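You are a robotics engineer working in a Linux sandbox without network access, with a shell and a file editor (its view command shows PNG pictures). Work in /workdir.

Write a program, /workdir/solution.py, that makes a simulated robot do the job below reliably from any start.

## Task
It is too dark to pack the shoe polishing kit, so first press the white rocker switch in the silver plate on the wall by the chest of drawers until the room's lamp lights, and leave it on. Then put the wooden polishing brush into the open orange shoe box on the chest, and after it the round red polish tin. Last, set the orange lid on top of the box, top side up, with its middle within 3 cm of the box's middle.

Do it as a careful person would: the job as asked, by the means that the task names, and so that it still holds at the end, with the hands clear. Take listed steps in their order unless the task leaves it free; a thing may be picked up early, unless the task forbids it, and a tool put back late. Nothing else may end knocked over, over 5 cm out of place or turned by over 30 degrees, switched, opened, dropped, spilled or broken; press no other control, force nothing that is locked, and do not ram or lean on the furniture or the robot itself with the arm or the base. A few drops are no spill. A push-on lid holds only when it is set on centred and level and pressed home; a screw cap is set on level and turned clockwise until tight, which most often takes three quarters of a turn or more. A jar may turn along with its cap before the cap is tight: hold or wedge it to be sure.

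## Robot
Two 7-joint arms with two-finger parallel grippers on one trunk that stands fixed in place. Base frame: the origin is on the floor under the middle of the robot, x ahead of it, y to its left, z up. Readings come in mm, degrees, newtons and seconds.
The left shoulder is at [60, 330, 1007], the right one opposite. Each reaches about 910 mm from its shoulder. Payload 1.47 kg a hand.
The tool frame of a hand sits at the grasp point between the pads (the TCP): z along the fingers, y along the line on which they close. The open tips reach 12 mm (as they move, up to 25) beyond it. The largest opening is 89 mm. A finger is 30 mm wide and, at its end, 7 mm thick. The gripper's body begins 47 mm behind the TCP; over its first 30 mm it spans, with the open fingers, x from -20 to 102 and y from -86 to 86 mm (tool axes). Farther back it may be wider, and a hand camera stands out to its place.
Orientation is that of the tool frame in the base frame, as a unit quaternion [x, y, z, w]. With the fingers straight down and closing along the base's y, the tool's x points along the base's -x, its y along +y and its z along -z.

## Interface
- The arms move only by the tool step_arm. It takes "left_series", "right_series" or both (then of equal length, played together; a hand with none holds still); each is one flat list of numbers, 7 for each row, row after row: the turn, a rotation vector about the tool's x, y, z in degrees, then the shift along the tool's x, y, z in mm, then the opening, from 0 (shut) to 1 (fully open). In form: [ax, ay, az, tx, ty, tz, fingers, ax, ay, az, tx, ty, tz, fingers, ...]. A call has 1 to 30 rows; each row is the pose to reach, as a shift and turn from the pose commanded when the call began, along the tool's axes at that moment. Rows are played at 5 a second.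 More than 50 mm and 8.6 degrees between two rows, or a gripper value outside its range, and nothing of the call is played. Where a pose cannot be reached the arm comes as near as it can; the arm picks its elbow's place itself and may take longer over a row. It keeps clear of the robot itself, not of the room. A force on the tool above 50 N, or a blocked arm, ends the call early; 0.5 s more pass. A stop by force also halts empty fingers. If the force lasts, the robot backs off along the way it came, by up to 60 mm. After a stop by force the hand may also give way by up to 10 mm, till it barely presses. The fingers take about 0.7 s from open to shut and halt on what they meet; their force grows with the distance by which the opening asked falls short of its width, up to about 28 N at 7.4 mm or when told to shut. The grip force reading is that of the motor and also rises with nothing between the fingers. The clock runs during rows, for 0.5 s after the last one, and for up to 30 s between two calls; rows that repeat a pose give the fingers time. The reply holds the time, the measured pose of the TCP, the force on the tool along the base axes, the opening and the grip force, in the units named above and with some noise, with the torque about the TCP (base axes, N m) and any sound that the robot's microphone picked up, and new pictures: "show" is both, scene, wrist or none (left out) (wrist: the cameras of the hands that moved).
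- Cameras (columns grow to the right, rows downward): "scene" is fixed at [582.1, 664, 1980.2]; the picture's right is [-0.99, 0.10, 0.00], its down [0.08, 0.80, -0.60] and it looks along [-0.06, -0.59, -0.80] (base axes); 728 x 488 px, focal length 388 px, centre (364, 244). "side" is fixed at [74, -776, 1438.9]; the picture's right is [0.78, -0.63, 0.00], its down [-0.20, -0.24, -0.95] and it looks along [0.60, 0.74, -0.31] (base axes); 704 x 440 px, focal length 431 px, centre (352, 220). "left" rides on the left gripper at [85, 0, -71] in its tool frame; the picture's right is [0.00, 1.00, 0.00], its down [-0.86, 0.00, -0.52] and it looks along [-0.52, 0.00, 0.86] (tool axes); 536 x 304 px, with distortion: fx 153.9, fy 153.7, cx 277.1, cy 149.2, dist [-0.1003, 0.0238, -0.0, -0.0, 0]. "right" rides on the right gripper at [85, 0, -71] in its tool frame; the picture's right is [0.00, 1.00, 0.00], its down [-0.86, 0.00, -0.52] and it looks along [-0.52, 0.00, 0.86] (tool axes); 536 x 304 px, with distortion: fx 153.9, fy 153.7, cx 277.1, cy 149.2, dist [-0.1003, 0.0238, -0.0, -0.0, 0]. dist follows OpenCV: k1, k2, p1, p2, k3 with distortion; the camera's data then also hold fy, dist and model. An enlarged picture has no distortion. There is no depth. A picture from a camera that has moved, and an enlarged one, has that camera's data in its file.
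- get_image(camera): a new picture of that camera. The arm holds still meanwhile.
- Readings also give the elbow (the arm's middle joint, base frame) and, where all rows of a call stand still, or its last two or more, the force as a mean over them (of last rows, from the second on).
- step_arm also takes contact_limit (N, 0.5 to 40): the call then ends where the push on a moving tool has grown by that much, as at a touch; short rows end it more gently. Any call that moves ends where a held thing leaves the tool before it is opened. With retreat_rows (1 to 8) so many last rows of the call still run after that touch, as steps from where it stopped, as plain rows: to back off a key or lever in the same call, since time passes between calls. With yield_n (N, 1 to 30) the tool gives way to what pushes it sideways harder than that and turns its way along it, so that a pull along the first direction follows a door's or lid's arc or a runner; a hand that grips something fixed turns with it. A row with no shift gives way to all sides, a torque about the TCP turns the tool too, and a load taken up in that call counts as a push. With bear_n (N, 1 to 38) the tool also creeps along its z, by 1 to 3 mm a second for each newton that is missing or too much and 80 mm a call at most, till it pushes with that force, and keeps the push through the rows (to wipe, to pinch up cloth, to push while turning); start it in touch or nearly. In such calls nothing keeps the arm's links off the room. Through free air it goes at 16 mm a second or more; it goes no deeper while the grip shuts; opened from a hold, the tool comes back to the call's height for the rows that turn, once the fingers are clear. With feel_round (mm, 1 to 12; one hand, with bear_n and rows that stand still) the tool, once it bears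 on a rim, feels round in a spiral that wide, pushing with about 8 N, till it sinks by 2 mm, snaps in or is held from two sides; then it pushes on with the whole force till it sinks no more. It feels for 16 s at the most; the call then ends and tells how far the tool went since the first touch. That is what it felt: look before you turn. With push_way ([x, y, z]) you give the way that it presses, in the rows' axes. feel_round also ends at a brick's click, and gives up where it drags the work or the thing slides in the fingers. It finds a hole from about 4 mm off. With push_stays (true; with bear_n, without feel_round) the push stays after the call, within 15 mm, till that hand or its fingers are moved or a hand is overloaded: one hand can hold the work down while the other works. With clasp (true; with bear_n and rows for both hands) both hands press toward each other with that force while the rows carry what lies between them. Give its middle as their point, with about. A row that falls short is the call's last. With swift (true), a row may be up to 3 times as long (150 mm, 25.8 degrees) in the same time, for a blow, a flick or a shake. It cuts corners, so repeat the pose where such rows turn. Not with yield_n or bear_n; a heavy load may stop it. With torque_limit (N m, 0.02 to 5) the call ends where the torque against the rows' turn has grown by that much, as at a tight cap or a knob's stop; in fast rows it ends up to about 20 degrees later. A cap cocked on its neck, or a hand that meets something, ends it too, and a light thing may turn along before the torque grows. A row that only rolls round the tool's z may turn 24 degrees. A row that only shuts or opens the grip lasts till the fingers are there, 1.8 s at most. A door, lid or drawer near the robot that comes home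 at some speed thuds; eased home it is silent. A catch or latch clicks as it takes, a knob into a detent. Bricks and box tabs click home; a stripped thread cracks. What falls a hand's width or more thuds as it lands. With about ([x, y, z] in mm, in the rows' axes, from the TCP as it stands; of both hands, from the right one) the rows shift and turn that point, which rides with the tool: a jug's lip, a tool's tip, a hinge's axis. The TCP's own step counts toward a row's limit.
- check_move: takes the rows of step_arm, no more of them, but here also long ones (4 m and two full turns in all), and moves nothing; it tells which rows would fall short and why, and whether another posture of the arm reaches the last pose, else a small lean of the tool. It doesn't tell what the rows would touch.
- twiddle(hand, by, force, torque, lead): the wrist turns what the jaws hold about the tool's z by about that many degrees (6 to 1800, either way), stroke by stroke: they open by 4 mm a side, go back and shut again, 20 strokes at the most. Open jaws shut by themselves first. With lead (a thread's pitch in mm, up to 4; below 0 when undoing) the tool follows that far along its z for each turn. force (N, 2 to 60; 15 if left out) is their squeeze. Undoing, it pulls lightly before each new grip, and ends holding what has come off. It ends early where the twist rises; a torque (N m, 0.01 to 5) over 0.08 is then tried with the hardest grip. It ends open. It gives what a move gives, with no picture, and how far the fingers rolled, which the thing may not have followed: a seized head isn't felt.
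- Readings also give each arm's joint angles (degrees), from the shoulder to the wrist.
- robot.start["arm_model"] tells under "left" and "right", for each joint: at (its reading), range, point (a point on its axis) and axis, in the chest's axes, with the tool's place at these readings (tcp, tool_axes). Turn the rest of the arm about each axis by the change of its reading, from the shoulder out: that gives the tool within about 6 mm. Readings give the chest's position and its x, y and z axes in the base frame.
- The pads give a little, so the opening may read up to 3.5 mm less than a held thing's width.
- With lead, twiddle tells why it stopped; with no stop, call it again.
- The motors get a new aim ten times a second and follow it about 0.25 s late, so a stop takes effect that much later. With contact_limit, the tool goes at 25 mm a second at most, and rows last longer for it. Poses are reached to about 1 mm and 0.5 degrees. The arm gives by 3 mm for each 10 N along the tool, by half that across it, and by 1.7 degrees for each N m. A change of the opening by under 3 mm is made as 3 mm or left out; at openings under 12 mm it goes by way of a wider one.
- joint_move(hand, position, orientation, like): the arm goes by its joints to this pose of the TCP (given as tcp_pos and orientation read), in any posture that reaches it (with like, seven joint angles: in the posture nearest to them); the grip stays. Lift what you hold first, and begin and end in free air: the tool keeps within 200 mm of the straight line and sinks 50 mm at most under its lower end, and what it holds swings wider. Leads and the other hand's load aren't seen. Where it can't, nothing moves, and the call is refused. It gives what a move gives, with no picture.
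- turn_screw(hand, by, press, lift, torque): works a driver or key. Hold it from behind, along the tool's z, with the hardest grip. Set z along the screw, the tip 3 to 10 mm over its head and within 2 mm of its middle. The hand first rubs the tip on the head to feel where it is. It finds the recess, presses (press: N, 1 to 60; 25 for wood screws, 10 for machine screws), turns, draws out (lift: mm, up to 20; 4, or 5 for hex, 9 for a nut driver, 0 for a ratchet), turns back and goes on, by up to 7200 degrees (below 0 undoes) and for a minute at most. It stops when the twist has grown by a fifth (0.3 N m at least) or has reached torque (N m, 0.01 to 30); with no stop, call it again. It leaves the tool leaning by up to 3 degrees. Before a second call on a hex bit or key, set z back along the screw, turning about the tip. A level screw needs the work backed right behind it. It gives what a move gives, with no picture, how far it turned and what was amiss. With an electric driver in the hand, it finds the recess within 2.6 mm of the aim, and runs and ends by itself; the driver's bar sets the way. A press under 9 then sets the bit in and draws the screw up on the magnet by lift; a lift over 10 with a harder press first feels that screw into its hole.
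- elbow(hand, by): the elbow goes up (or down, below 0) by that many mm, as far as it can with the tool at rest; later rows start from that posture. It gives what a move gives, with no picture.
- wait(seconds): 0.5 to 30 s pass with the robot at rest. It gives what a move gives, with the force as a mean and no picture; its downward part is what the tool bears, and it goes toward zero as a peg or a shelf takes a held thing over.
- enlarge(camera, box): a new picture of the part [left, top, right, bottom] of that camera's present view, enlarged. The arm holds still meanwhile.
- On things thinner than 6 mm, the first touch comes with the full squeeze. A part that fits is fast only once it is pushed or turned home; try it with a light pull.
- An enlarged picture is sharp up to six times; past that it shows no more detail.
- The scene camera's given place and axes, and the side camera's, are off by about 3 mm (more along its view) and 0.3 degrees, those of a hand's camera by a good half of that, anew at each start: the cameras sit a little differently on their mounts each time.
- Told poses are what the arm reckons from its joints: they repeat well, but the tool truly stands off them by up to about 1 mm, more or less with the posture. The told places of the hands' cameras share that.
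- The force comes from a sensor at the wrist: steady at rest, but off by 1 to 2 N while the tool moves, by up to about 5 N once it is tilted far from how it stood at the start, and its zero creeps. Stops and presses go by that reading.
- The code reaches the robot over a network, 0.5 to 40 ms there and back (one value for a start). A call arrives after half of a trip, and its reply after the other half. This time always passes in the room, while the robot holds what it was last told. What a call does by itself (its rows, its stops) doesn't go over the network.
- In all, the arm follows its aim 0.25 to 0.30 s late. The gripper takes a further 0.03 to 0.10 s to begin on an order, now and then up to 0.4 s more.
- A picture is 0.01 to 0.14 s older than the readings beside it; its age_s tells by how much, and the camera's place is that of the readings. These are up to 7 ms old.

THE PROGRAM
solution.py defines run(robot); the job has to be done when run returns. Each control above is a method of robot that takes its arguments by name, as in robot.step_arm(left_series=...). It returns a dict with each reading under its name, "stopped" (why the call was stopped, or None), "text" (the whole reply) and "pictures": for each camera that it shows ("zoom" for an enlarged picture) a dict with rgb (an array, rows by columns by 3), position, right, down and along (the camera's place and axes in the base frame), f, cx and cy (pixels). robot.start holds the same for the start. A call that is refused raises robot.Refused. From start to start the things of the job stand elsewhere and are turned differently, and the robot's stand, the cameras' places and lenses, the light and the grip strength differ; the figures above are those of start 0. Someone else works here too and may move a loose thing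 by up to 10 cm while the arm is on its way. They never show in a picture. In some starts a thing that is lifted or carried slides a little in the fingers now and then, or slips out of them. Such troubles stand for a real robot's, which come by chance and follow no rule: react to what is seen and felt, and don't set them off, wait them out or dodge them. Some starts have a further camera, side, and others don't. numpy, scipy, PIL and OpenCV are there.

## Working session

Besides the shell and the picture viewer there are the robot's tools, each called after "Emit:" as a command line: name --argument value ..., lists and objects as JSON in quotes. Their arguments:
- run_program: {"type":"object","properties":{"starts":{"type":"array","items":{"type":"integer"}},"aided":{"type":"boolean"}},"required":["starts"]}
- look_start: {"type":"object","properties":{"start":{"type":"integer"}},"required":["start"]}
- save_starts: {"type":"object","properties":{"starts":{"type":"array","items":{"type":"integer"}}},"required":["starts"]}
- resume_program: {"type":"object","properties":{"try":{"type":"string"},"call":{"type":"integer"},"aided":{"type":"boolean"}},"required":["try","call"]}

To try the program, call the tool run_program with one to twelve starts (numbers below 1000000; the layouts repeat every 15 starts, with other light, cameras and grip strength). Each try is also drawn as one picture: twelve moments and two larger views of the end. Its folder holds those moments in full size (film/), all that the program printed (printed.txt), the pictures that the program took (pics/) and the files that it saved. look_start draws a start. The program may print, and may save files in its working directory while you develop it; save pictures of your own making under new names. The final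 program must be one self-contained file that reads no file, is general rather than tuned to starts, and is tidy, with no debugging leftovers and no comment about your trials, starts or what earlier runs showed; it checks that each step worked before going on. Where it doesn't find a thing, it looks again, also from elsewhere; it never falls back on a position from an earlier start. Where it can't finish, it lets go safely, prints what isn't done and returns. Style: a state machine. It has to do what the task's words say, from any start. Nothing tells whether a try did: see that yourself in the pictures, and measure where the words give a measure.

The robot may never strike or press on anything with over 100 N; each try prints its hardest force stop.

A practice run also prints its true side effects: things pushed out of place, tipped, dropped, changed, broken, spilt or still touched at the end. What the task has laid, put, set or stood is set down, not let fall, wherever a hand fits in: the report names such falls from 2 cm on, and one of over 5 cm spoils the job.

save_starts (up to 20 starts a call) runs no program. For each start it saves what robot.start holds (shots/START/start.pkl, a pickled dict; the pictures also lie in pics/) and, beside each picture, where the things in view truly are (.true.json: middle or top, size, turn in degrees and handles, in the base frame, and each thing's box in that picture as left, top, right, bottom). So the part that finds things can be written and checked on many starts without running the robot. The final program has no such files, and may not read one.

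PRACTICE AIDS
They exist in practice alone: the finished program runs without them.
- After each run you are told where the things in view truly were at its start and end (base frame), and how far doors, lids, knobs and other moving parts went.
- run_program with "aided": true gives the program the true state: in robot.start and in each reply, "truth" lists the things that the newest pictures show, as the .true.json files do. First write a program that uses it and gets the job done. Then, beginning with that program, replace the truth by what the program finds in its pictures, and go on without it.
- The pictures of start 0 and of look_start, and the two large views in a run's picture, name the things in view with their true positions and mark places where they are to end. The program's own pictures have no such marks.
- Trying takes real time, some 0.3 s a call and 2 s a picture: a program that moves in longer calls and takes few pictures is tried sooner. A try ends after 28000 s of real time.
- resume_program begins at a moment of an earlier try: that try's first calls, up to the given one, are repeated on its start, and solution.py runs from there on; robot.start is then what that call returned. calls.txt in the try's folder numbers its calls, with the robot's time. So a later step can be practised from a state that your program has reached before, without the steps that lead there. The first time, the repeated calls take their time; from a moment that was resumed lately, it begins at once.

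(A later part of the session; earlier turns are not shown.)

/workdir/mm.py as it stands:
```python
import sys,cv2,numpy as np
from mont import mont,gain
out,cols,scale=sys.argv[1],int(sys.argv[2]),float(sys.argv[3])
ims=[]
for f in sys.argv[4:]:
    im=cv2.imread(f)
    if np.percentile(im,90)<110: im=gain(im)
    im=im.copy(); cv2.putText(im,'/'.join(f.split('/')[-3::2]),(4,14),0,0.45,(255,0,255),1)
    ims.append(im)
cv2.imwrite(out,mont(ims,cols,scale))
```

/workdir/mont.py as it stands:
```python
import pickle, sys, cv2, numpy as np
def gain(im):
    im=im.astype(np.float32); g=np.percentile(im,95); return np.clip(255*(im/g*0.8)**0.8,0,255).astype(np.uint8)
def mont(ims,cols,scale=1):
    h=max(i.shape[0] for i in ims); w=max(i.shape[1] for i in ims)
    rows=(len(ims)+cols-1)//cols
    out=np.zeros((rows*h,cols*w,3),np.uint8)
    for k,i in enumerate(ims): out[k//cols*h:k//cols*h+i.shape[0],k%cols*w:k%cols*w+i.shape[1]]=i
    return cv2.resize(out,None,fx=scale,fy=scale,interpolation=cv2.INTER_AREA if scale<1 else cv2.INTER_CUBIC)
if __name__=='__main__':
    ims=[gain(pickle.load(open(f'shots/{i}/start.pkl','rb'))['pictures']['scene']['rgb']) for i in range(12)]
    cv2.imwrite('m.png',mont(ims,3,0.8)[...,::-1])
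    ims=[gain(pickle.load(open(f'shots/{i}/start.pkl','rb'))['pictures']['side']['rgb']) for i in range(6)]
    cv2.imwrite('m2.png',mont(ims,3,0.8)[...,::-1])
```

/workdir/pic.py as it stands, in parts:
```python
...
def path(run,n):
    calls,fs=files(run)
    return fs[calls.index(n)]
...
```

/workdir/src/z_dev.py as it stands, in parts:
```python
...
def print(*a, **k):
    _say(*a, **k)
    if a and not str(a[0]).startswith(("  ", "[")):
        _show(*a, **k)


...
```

View /workdir/m.png

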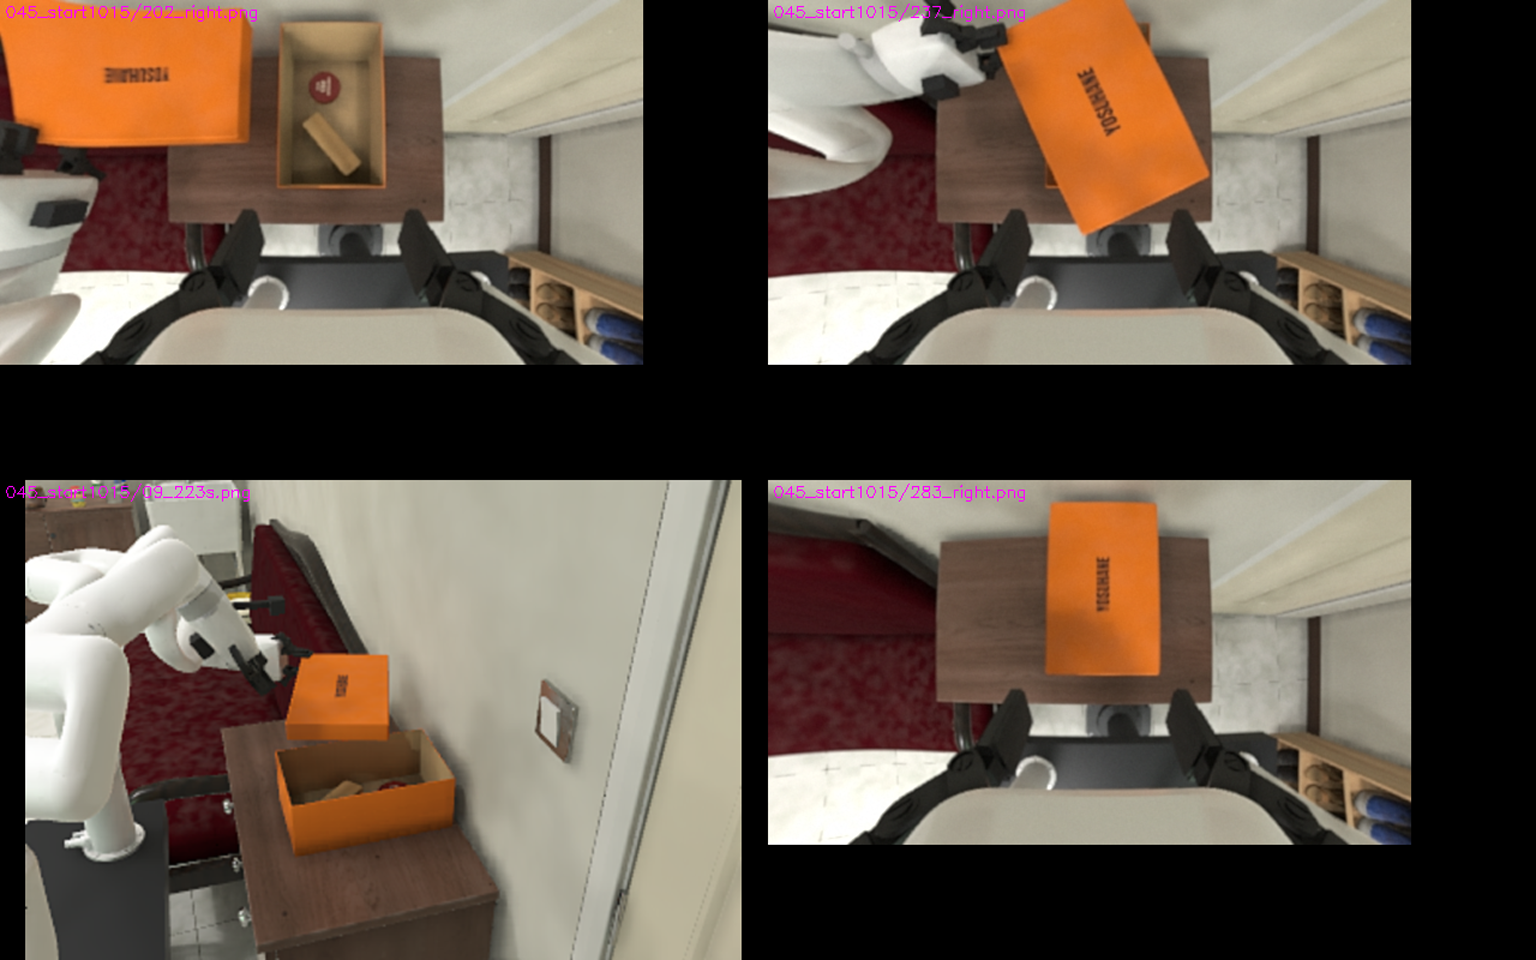

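Emit:
run_program --starts '[1017,1018,1019,52033,52034,73127,73128,240055,240058,611111,804422,999983]'

```text
start 1017: the program ran to its end; ended at 279 s after 238 calls; force stops 0; side effects: none; picture: runs/046_start1017/film.png
truly, at the start (base frame, mm): light switch rocker middle [736.0, -330.0, 1243.0], turned to -7.0 degrees (shut -7.0, open 7.0); black polishing brush middle [422.0, -177.0, 878.0], turned -131.0 degrees; shoe box middle [497.0, 30.0, 918.0], turned -180.0 degrees; sealed shoe polish tin middle [585.0, -211.0, 871.0], turned 69.0 degrees; box lid middle [497.0, 320.0, 878.0], turned 90.0 degrees
truly, at the end (base frame, mm): light switch rocker middle [736.0, -330.0, 1243.0], turned to 7.0 degrees (shut -7.0, open 7.0); black polishing brush middle [425.0, 13.0, 882.0], turned -139.0 degrees; shoe box middle [489.0, 23.0, 918.0], turned 180.0 degrees; sealed shoe polish tin middle [534.0, 25.0, 875.0], turned -161.0 degrees; box lid middle [489.0, 23.0, 963.0], turned 0.0 degrees
truly, parts that move: light switch rocker turns from -7 (shut) to 7 (open) degrees: -7 at the start, -7 to 7 on the way, 7 at the end; top chest drawer slides from 0 (shut) to 313 (open) mm: 0 at the start, 0 to 0 on the way, 0 at the end; second chest drawer slides from 0 (shut) to 313 (open) mm: 0 at the start, 0 to 0 on the way, 0 at the end
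Trying to put the tin into the box: the tin slipped out of the fingers.
The kit is packed.

start 1018: the program ran to its end; ended at 283 s after 246 calls; force stops 0; side effects: none; picture: runs/046_start1018/film.png
truly, at the start (base frame, mm): light switch rocker middle [686.0, -280.0, 1243.0], turned to -7.0 degrees (shut -7.0, open 7.0); black polishing brush middle [301.0, 9.0, 878.0], turned 74.0 degrees; shoe box middle [544.0, 80.0, 918.0], turned -180.0 degrees; sealed shoe polish tin middle [597.0, -161.0, 871.0], turned 81.0 degrees; box lid middle [545.0, 370.0, 878.0], turned 90.0 degrees
truly, at the end (base frame, mm): light switch rocker middle [686.0, -280.0, 1243.0], turned to 7.0 degrees (shut -7.0, open 7.0); black polishing brush middle [570.0, 86.0, 882.0], turned 29.0 degrees; shoe box middle [508.0, 74.0, 918.0], turned 180.0 degrees; sealed shoe polish tin middle [434.0, 77.0, 875.0], turned 65.0 degrees; box lid middle [508.0, 73.0, 963.0], turned 0.0 degrees
truly, parts that move: light switch rocker turns from -7 (shut) to 7 (open) degrees: -7 at the start, -7 to 7 on the way, 7 at the end; top chest drawer slides from 0 (shut) to 313 (open) mm: 0 at the start, 0 to 0 on the way, 0 at the end; second chest drawer slides from 0 (shut) to 313 (open) mm: 0 at the start, 0 to 0 on the way, 0 at the end
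The kit is packed.

start 1019: the program ran to its end; ended at 232 s after 209 calls; force stops 0; side effects: none; picture: runs/046_start1019/film.png
truly, at the start (base frame, mm): light switch rocker middle [736.0, -330.0, 1243.0], turned to -7.0 degrees (shut -7.0, open 7.0); black polishing brush middle [419.0, -215.0, 878.0], turned 4.0 degrees; shoe box middle [521.0, 16.0, 918.0], turned -11.0 degrees; sealed shoe polish tin middle [704.0, -179.0, 871.0], turned 167.0 degrees; box lid middle [578.0, 320.0, 878.0], turned 90.0 degrees
truly, at the end (base frame, mm): light switch rocker middle [736.0, -330.0, 1243.0], turned to 7.0 degrees (shut -7.0, open 7.0); black polishing brush middle [446.0, 17.0, 882.0], turned 28.0 degrees; shoe box middle [510.0, 10.0, 918.0], turned -11.0 degrees; sealed shoe polish tin middle [612.0, 9.0, 875.0], turned 155.0 degrees; box lid middle [510.0, 10.0, 963.0], turned -12.0 degrees
truly, parts that move: light switch rocker turns from -7 (shut) to 7 (open) degrees: -7 at the start, -7 to 7 on the way, 7 at the end; top chest drawer slides from 0 (shut) to 313 (open) mm: 0 at the start, 0 to 0 on the way, 0 at the end; second chest drawer slides from 0 (shut) to 313 (open) mm: 0 at the start, 0 to 0 on the way, 0 at the end
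The kit is packed.

start 52033: the program ran to its end; ended at 254 s after 221 calls; force stops 0; side effects: none; picture: runs/046_start52033/film.png
truly, at the start (base frame, mm): light switch rocker middle [686.0, -280.0, 1243.0], turned to -7.0 degrees (shut -7.0, open 7.0); black polishing brush middle [301.0, 9.0, 878.0], turned 74.0 degrees; shoe box middle [544.0, 80.0, 918.0], turned -180.0 degrees; sealed shoe polish tin middle [597.0, -161.0, 871.0], turned 81.0 degrees; box lid middle [545.0, 370.0, 878.0], turned 90.0 degrees
truly, at the end (base frame, mm): light switch rocker middle [686.0, -280.0, 1243.0], turned to 7.0 degrees (shut -7.0, open 7.0); black polishing brush middle [575.0, 82.0, 882.0], turned 29.0 degrees; shoe box middle [511.0, 72.0, 918.0], turned 180.0 degrees; sealed shoe polish tin middle [450.0, 69.0, 875.0], turned 61.0 degrees; box lid middle [511.0, 72.0, 963.0], turned 0.0 degrees
truly, parts that move: light switch rocker turns from -7 (shut) to 7 (open) degrees: -7 at the start, -7 to 7 on the way, 7 at the end; top chest drawer slides from 0 (shut) to 313 (open) mm: 0 at the start, 0 to 0 on the way, 0 at the end; second chest drawer slides from 0 (shut) to 313 (open) mm: 0 at the start, 0 to 0 on the way, 0 at the end
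The kit is packed.

start 52034: the program ran to its end; ended at 246 s after 223 calls; force stops 0; side effects: none; picture: runs/046_start52034/film.png
truly, at the start (base frame, mm): light switch rocker middle [736.0, -330.0, 1243.0], turned to -7.0 degrees (shut -7.0, open 7.0); black polishing brush middle [419.0, -215.0, 878.0], turned 4.0 degrees; shoe box middle [521.0, 16.0, 918.0], turned -11.0 degrees; sealed shoe polish tin middle [704.0, -179.0, 871.0], turned 167.0 degrees; box lid middle [578.0, 320.0, 878.0], turned 90.0 degrees
truly, at the end (base frame, mm): light switch rocker middle [736.0, -330.0, 1243.0], turned to 7.0 degrees (shut -7.0, open 7.0); black polishing brush middle [446.0, 15.0, 882.0], turned 28.0 degrees; shoe box middle [511.0, 11.0, 918.0], turned -12.0 degrees; sealed shoe polish tin middle [584.0, 16.0, 875.0], turned 168.0 degrees; box lid middle [511.0, 11.0, 963.0], turned -11.0 degrees
truly, parts that move: light switch rocker turns from -7 (shut) to 7 (open) degrees: -7 at the start, -7 to 7 on the way, 7 at the end; top chest drawer slides from 0 (shut) to 313 (open) mm: 0 at the start, 0 to 0 on the way, 0 at the end; second chest drawer slides from 0 (shut) to 313 (open) mm: 0 at the start, 0 to 0 on the way, 0 at the end
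Trying to put the tin into the box: the tin is no longer to be seen where it was.
The kit is packed.

start 73127: the program ran to its end; ended at 278 s after 249 calls; force stops 0; side effects: none; picture: runs/046_start73127/film.png
truly, at the start (base frame, mm): light switch rocker middle [786.0, -280.0, 1243.0], turned to -7.0 degrees (shut -7.0, open 7.0); black polishing brush middle [594.0, -119.0, 878.0], turned -82.0 degrees; shoe box middle [631.0, 80.0, 918.0], turned -180.0 degrees; sealed shoe polish tin middle [739.0, -97.0, 871.0], turned -129.0 degrees; box lid middle [631.0, 370.0, 878.0], turned 90.0 degrees
truly, at the end (base frame, mm): light switch rocker middle [786.0, -280.0, 1243.0], turned to 7.0 degrees (shut -7.0, open 7.0); black polishing brush middle [545.0, 72.0, 882.0], turned 40.0 degrees; shoe box middle [609.0, 72.0, 918.0], turned 180.0 degrees; sealed shoe polish tin middle [682.0, 101.0, 875.0], turned -102.0 degrees; box lid middle [609.0, 72.0, 963.0], turned 0.0 degrees
truly, parts that move: light switch rocker turns from -7 (shut) to 7 (open) degrees: -7 at the start, -7 to 7 on the way, 7 at the end; top chest drawer slides from 0 (shut) to 313 (open) mm: 0 at the start, 0 to 0 on the way, 0 at the end; second chest drawer slides from 0 (shut) to 313 (open) mm: 0 at the start, 0 to 0 on the way, 0 at the end
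Trying to put the tin into the box: the tin slipped out of the fingers.
The kit is packed.

start 73128: the program ran to its end; ended at 269 s after 225 calls; force stops 0; side effects: none; picture: runs/046_start73128/film.png
truly, at the start (base frame, mm): light switch rocker middle [786.0, -280.0, 1243.0], turned to -7.0 degrees (shut -7.0, open 7.0); black polishing brush middle [426.0, 100.0, 878.0], turned 78.0 degrees; shoe box middle [635.0, 86.0, 918.0], turned 179.0 degrees; sealed shoe polish tin middle [714.0, -119.0, 871.0], turned 26.0 degrees; box lid middle [598.0, 370.0, 878.0], turned 90.0 degrees
truly, at the end (base frame, mm): light switch rocker middle [786.0, -280.0, 1243.0], turned to 7.0 degrees (shut -7.0, open 7.0); black polishing brush middle [683.0, 78.0, 882.0], turned 49.0 degrees; shoe box middle [608.0, 79.0, 918.0], turned 179.0 degrees; sealed shoe polish tin middle [564.0, 97.0, 875.0], turned 15.0 degrees; box lid middle [608.0, 78.0, 963.0], turned -1.0 degrees
truly, parts that move: light switch rocker turns from -7 (shut) to 7 (open) degrees: -7 at the start, -7 to 7 on the way, 7 at the end; top chest drawer slides from 0 (shut) to 313 (open) mm: 0 at the start, 0 to 0 on the way, 0 at the end; second chest drawer slides from 0 (shut) to 313 (open) mm: 0 at the start, 0 to 0 on the way, 0 at the end
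The kit is packed.

start 240055: the program ran to its end; ended at 252 s after 226 calls; force stops 0; side effects: none; picture: runs/046_start240055/film.png
truly, at the start (base frame, mm): light switch rocker middle [736.0, -230.0, 1243.0], turned to -7.0 degrees (shut -7.0, open 7.0); black polishing brush middle [455.0, -69.0, 878.0], turned -138.0 degrees; shoe box middle [586.0, 130.0, 918.0], turned -180.0 degrees; sealed shoe polish tin middle [689.0, -113.0, 871.0], turned -171.0 degrees; box lid middle [586.0, 420.0, 878.0], turned 90.0 degrees
truly, at the end (base frame, mm): light switch rocker middle [736.0, -230.0, 1243.0], turned to 7.0 degrees (shut -7.0, open 7.0); black polishing brush middle [499.0, 120.0, 882.0], turned -141.0 degrees; shoe box middle [562.0, 120.0, 918.0], turned 179.0 degrees; sealed shoe polish tin middle [635.0, 136.0, 875.0], turned 176.0 degrees; box lid middle [562.0, 120.0, 963.0], turned -1.0 degrees
truly, parts that move: light switch rocker turns from -7 (shut) to 7 (open) degrees: -7 at the start, -7 to 7 on the way, 7 at the end; top chest drawer slides from 0 (shut) to 313 (open) mm: 0 at the start, 0 to 0 on the way, 0 at the end; second chest drawer slides from 0 (shut) to 313 (open) mm: 0 at the start, 0 to 0 on the way, 0 at the end
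The kit is packed.

start 240058: the program ran to its end; ended at 246 s after 221 calls; force stops 0; side effects: none; picture: runs/046_start240058/film.png
truly, at the start (base frame, mm): light switch rocker middle [686.0, -280.0, 1243.0], turned to -7.0 degrees (shut -7.0, open 7.0); black polishing brush middle [301.0, 9.0, 878.0], turned 74.0 degrees; shoe box middle [544.0, 80.0, 918.0], turned -180.0 degrees; sealed shoe polish tin middle [597.0, -161.0, 871.0], turned 81.0 degrees; box lid middle [545.0, 370.0, 878.0], turned 90.0 degrees
truly, at the end (base frame, mm): light switch rocker middle [686.0, -280.0, 1243.0], turned to 7.0 degrees (shut -7.0, open 7.0); black polishing brush middle [574.0, 83.0, 882.0], turned 38.0 degrees; shoe box middle [510.0, 71.0, 918.0], turned 180.0 degrees; sealed shoe polish tin middle [445.0, 77.0, 875.0], turned -5.0 degrees; box lid middle [510.0, 71.0, 963.0], turned 0.0 degrees
truly, parts that move: light switch rocker turns from -7 (shut) to 7 (open) degrees: -7 at the start, -7 to 7 on the way, 7 at the end; top chest drawer slides from 0 (shut) to 313 (open) mm: 0 at the start, 0 to 0 on the way, 0 at the end; second chest drawer slides from 0 (shut) to 313 (open) mm: 0 at the start, 0 to 0 on the way, 0 at the end
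The kit is packed.

start 611111: the program ran to its end; ended at 245 s after 210 calls; force stops 0; side effects: none; picture: runs/046_start611111/film.png
truly, at the start (base frame, mm): light switch rocker middle [736.0, -280.0, 1243.0], turned to -7.0 degrees (shut -7.0, open 7.0); black polishing brush middle [404.0, -139.0, 878.0], turned -22.0 degrees; shoe box middle [567.0, 80.0, 918.0], turned -180.0 degrees; sealed shoe polish tin middle [548.0, -86.0, 871.0], turned 160.0 degrees; box lid middle [567.0, 370.0, 878.0], turned 90.0 degrees
truly, at the end (base frame, mm): light switch rocker middle [736.0, -280.0, 1243.0], turned to 7.0 degrees (shut -7.0, open 7.0); black polishing brush middle [496.0, 65.0, 882.0], turned 40.0 degrees; shoe box middle [558.0, 72.0, 918.0], turned -180.0 degrees; sealed shoe polish tin middle [639.0, 111.0, 875.0], turned 171.0 degrees; box lid middle [558.0, 72.0, 963.0], turned 0.0 degrees
truly, parts that move: light switch rocker turns from -7 (shut) to 7 (open) degrees: -7 at the start, -7 to 7 on the way, 7 at the end; top chest drawer slides from 0 (shut) to 313 (open) mm: 0 at the start, 0 to 0 on the way, 0 at the end; second chest drawer slides from 0 (shut) to 313 (open) mm: 0 at the start, 0 to 0 on the way, 0 at the end
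The kit is packed.

start 804422: the program ran to its end; ended at 253 s after 223 calls; force stops 0; side effects: none; picture: runs/046_start804422/film.png
truly, at the start (base frame, mm): light switch rocker middle [786.0, -280.0, 1243.0], turned to -7.0 degrees (shut -7.0, open 7.0); black polishing brush middle [594.0, -119.0, 878.0], turned -82.0 degrees; shoe box middle [631.0, 80.0, 918.0], turned -180.0 degrees; sealed shoe polish tin middle [739.0, -97.0, 871.0], turned -129.0 degrees; box lid middle [631.0, 370.0, 878.0], turned 90.0 degrees
truly, at the end (base frame, mm): light switch rocker middle [786.0, -280.0, 1243.0], turned to 7.0 degrees (shut -7.0, open 7.0); black polishing brush middle [546.0, 74.0, 882.0], turned 39.0 degrees; shoe box middle [612.0, 72.0, 918.0], turned 180.0 degrees; sealed shoe polish tin middle [683.0, 91.0, 875.0], turned -139.0 degrees; box lid middle [612.0, 72.0, 963.0], turned 0.0 degrees
truly, parts that move: light switch rocker turns from -7 (shut) to 7 (open) degrees: -7 at the start, -7 to 7 on the way, 7 at the end; top chest drawer slides from 0 (shut) to 313 (open) mm: 0 at the start, 0 to 0 on the way, 0 at the end; second chest drawer slides from 0 (shut) to 313 (open) mm: 0 at the start, 0 to 0 on the way, 0 at the end
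The kit is packed.

start 999983: the program ran to its end; ended at 243 s after 210 calls; force stops 0; side effects: none; picture: runs/046_start999983/film.png
truly, at the start (base frame, mm): light switch rocker middle [786.0, -280.0, 1243.0], turned to -7.0 degrees (shut -7.0, open 7.0); black polishing brush middle [448.0, -155.0, 878.0], turned 28.0 degrees; shoe box middle [522.0, 80.0, 918.0], turned 180.0 degrees; sealed shoe polish tin middle [597.0, -100.0, 871.0], turned 93.0 degrees; box lid middle [522.0, 370.0, 878.0], turned 90.0 degrees
truly, at the end (base frame, mm): light switch rocker middle [786.0, -280.0, 1243.0], turned to 7.0 degrees (shut -7.0, open 7.0); black polishing brush middle [451.0, 69.0, 882.0], turned 39.0 degrees; shoe box middle [513.0, 75.0, 918.0], turned 180.0 degrees; box lid middle [513.0, 75.0, 963.0], turned 0.0 degrees
truly, parts that move: light switch rocker turns from -7 (shut) to 7 (open) degrees: -7 at the start, -7 to 7 on the way, 7 at the end; top chest drawer slides from 0 (shut) to 313 (open) mm: 0 at the start, 0 to 0 on the way, 0 at the end; second chest drawer slides from 0 (shut) to 313 (open) mm: 0 at the start, 0 to 0 on the way, 0 at the end
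The kit is packed.
```

```bash
cd /workdir && ls runs/046_start999983/pics | grep right.png | tr '\n' ' '; echo; ls runs/046_start52034/pics | grep -E "(right|left).png" | tr '\n' ' '; echo; for r in runs/045_* runs/046_*; do echo -n "$(basename $r):$(ls $r/pics | grep -c -E '(right|left).png') "; done; echo; md5sum solution.py runs/045_start1005/solution.py runs/046_start999983/solution.py
```

```text
000_right.png 008_right.png 013_right.png 015_right.png 023_right.png 030_right.png 040_right.png 044_right.png 046_right.png 055_right.png 059_right.png 065_right.png 081_right.png 085_right.png 087_right.png 094_right.png 101_right.png 105_right.png 110_right.png 128_right.png 132_right.png 136_right.png 145_right.png 148_right.png 154_right.png 156_right.png 188_right.png 191_right.png 206_right.png 212_right.png 235_right.png 
000_left.png 000_right.png 008_right.png 013_right.png 015_right.png 023_right.png 030_right.png 034_left.png 039_right.png 043_right.png 045_right.png 052_left.png 054_right.png 058_right.png 064_right.png 069_left.png 080_right.png 082_left.png 084_right.png 086_right.png 088_left.png 093_right.png 098_left.png 100_right.png 104_right.png 109_right.png 111_left.png 116_right.png 122_left.png 124_right.png 128_right.png 133_right.png 139_left.png 149_right.png 151_left.png 153_right.png 155_left.png 157_right.png 160_left.png 166_right.png 170_right.png 175_right.png 177_right.png 203_right.png 207_right.png 220_right.png 223_left.png 227_right.png 249_right.png 
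045_start1005:46 045_start1006:43 045_start1007:56 045_start1008:46 045_start1009:43 045_start1010:43 045_start1011:43 045_start1012:43 045_start1013:49 045_start1014:55 045_start1015:52 045_start1016:46 046_start1017:49 046_start1018:52 046_start1019:43 046_start240055:46 046_start240058:46 046_start52033:46 046_start52034:49 046_start611111:43 046_start73127:52 046_start73128:46 046_start804422:46 046_start999983:43 
198df7725ae1ee973a97375809c24995  solution.py
198df7725ae1ee973a97375809c24995  runs/045_start1005/solution.py
198df7725ae1ee973a97375809c24995  runs/046_start999983/solution.py
```

View /workdir/runs/046_start999983/film.png

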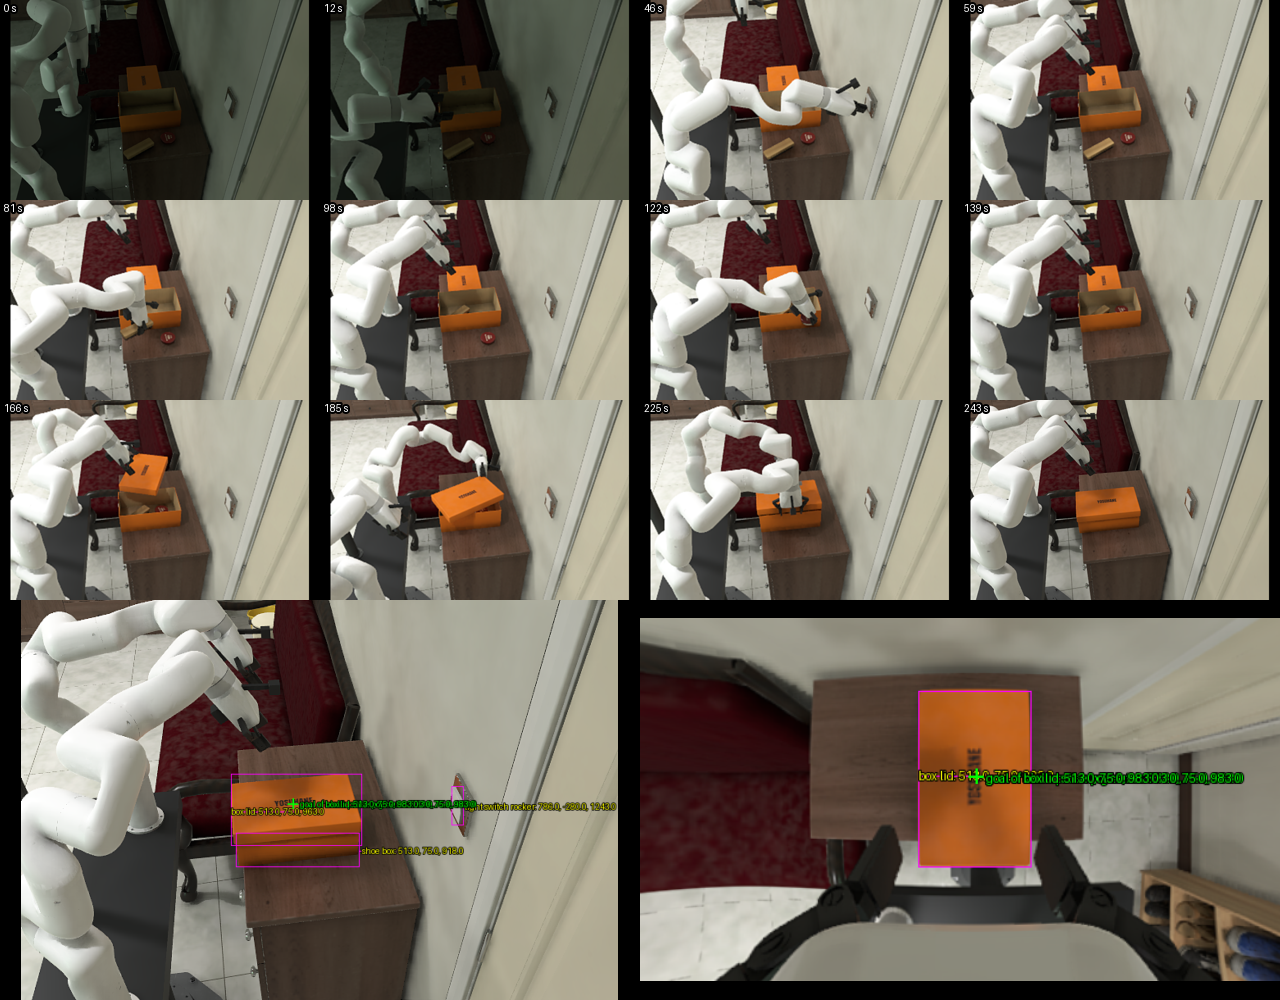

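```bash
cd /workdir && A=runs/046_start999983/pics; B=runs/046_start52034/pics; python mm.py m.png 3 0.9 $A/154_right.png $A/188_right.png $B/093_right.png $B/100_right.png $B/104_right.png $B/109_right.png $B/116_right.png $B/124_right.png $B/175_right.png
python - <<'E'
# count how often the left hand's lid lift was seen (lid large and raised in the right camera) in each try
import glob,os,cv2,numpy as np
for r in sorted(glob.glob('/workdir/runs/04[56]_*')):
    fs=sorted(glob.glob(r+'/pics/*_right.png'))
    s=''
    for f in fs[5:]:
        im=cv2.imread(f).astype(float)+6; b,g,rr=im[...,0],im[...,1],im[...,2]
        o=(np.log(g/b)>0.6)&(np.log(rr/g)>0.35)
        left=o[:,:230].sum(); mid=o[:,250:].sum()
        s+='L' if left>11500 and mid<5000 else ('l' if left>8500 and mid<5000 else ('M' if mid>9000 else '.'))
    print(os.path.basename(r).ljust(16),s)
E
```

```text
045_start1005    ....LLL.....L.......LLMLMLM
045_start1006    ....LLL....LLL.....LLMLMLM
045_start1007    ...................L.......LLMLMLM
045_start1008    ....MM......L.......LLMLMLM
045_start1009    .....l......L......LLMLMLM
045_start1010    .....L.....lLl.....LLMLMLM
045_start1011    .....L......L......LLMLMLM
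045_start1012    ....lLl.....L......LLMLMLM
045_start1013    ....lLl.....L......L...LLMLMLM
045_start1014    ....lLl.....L...L......L...LLMLMLM
045_start1015    .....L.....LLL......L...LLMLMLM
045_start1016    ....LLL.......M......LLMLMLM
046_start1017    .....L.....lL..LLL.....LLMLMLM
046_start1018    .....M.....LLL......L...LLMLMLM
046_start1019    ....lLl.....L......LLMLMLM
046_start240055  .....L.....LLL......LLMLMLM
046_start240058  .....M.....LLL......LLMLMLM
046_start52033   .....M.....LLL......LLMLMLM
046_start52034   ....LLL.....L...L......LLMLMLM
046_start611111  ....LLL............LLMLMLM
046_start73127   ............L...L.......LLMLMLM
046_start73128   ....MM......L.......LLMLMLM
046_start804422  ............L.......LLMLMLM
046_start999983  ....lLl.....L......LLMLMLM
```

View /workdir/m.png

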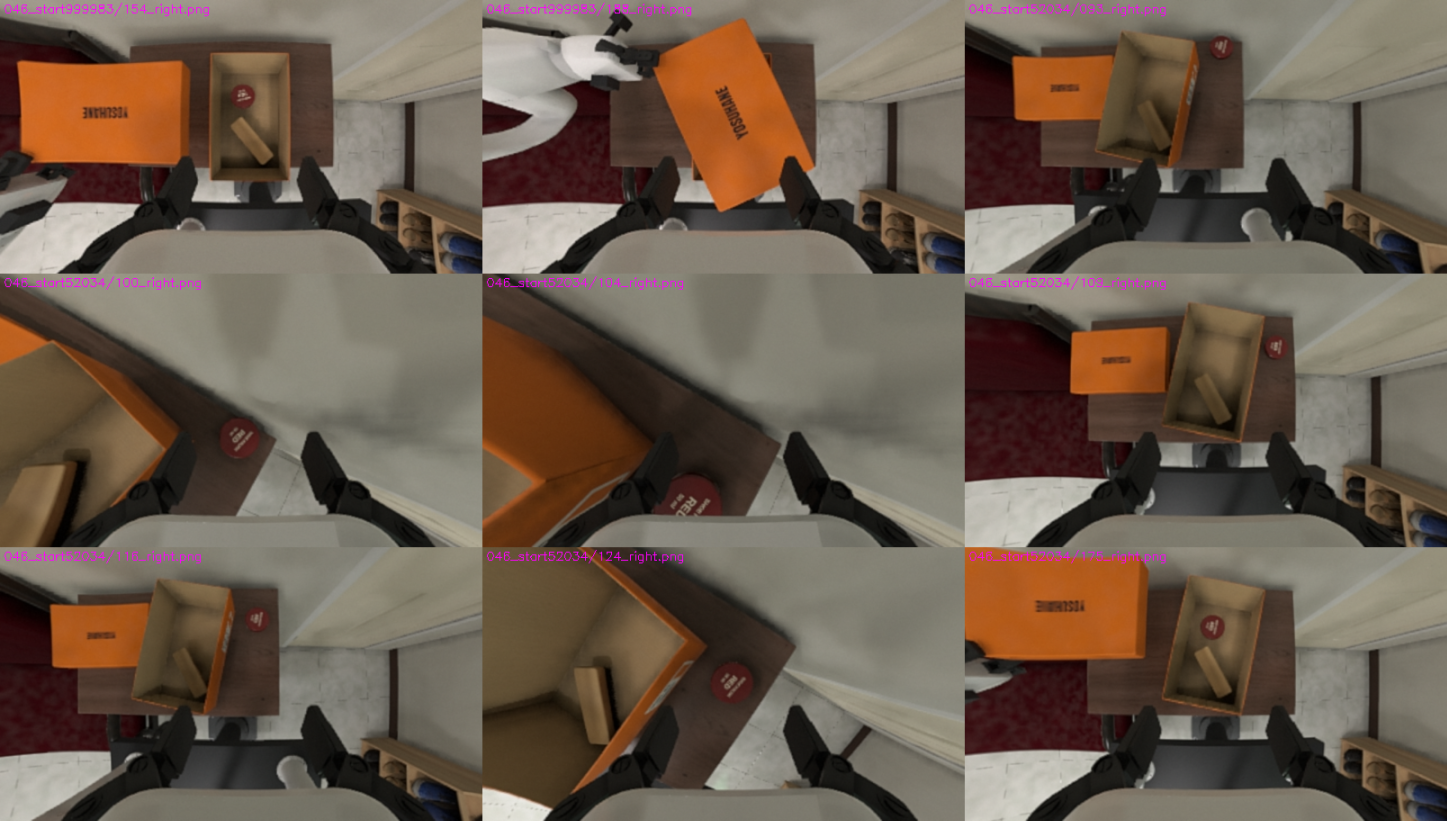

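```bash
cd /workdir && F=$(python - <<'E'
import glob
out=[]
for r in ('045_start1013','045_start1014','045_start1015','046_start1018'):
    fs=sorted(glob.glob(f'/workdir/runs/{r}/pics/*_right.png'))
    out+= [fs[-11],fs[-10],fs[-7]]
print(' '.join(out))
E
); python mm.py m.png 3 0.85 $F
```

```text
(no output)
```

View /workdir/m.png

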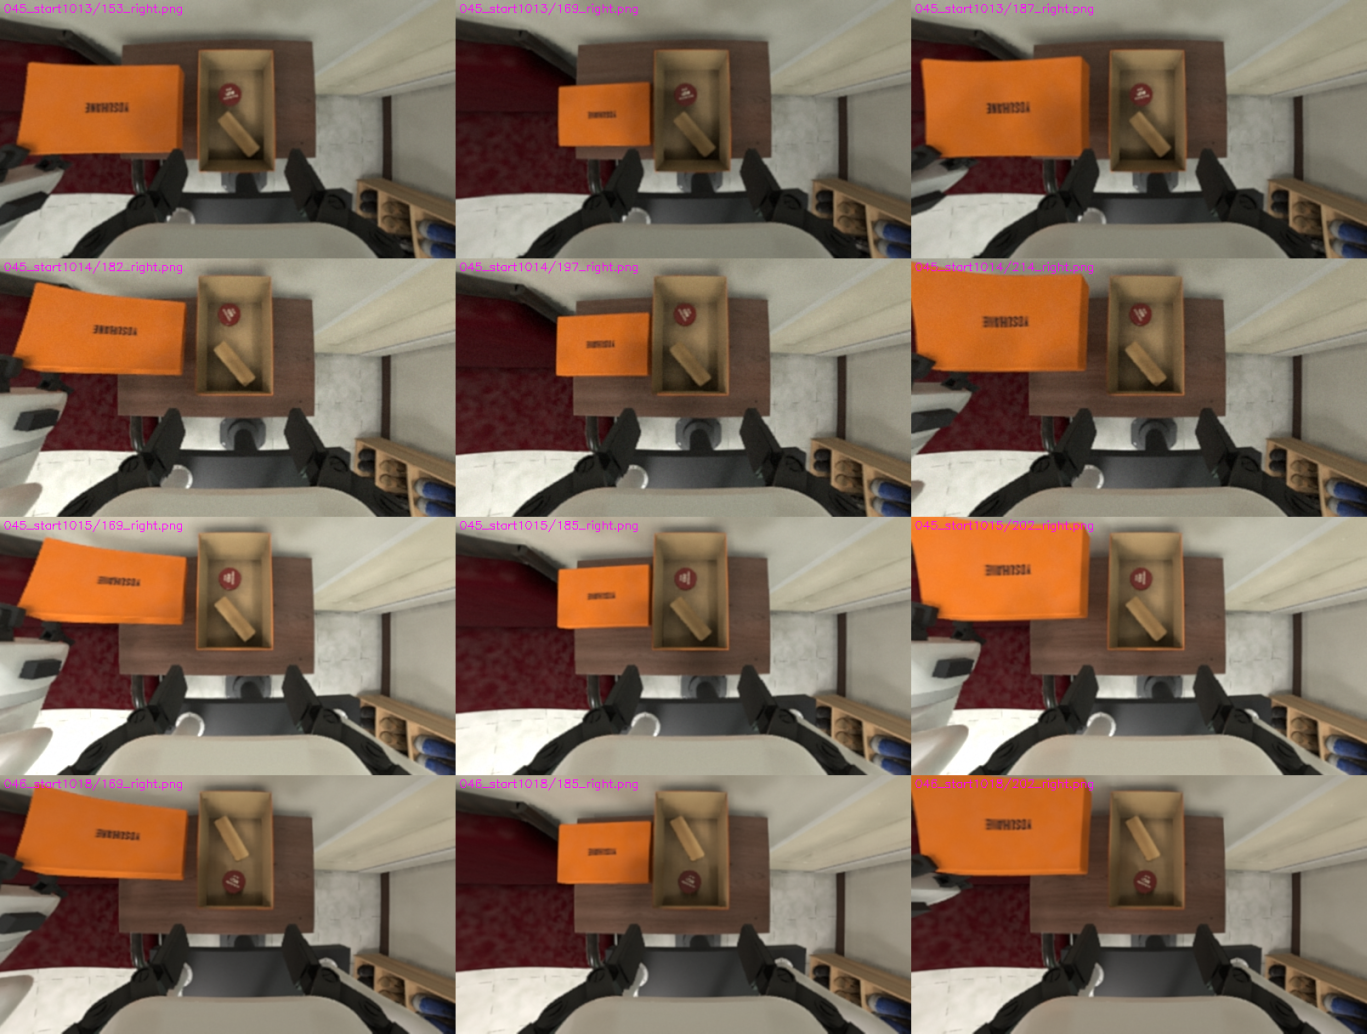

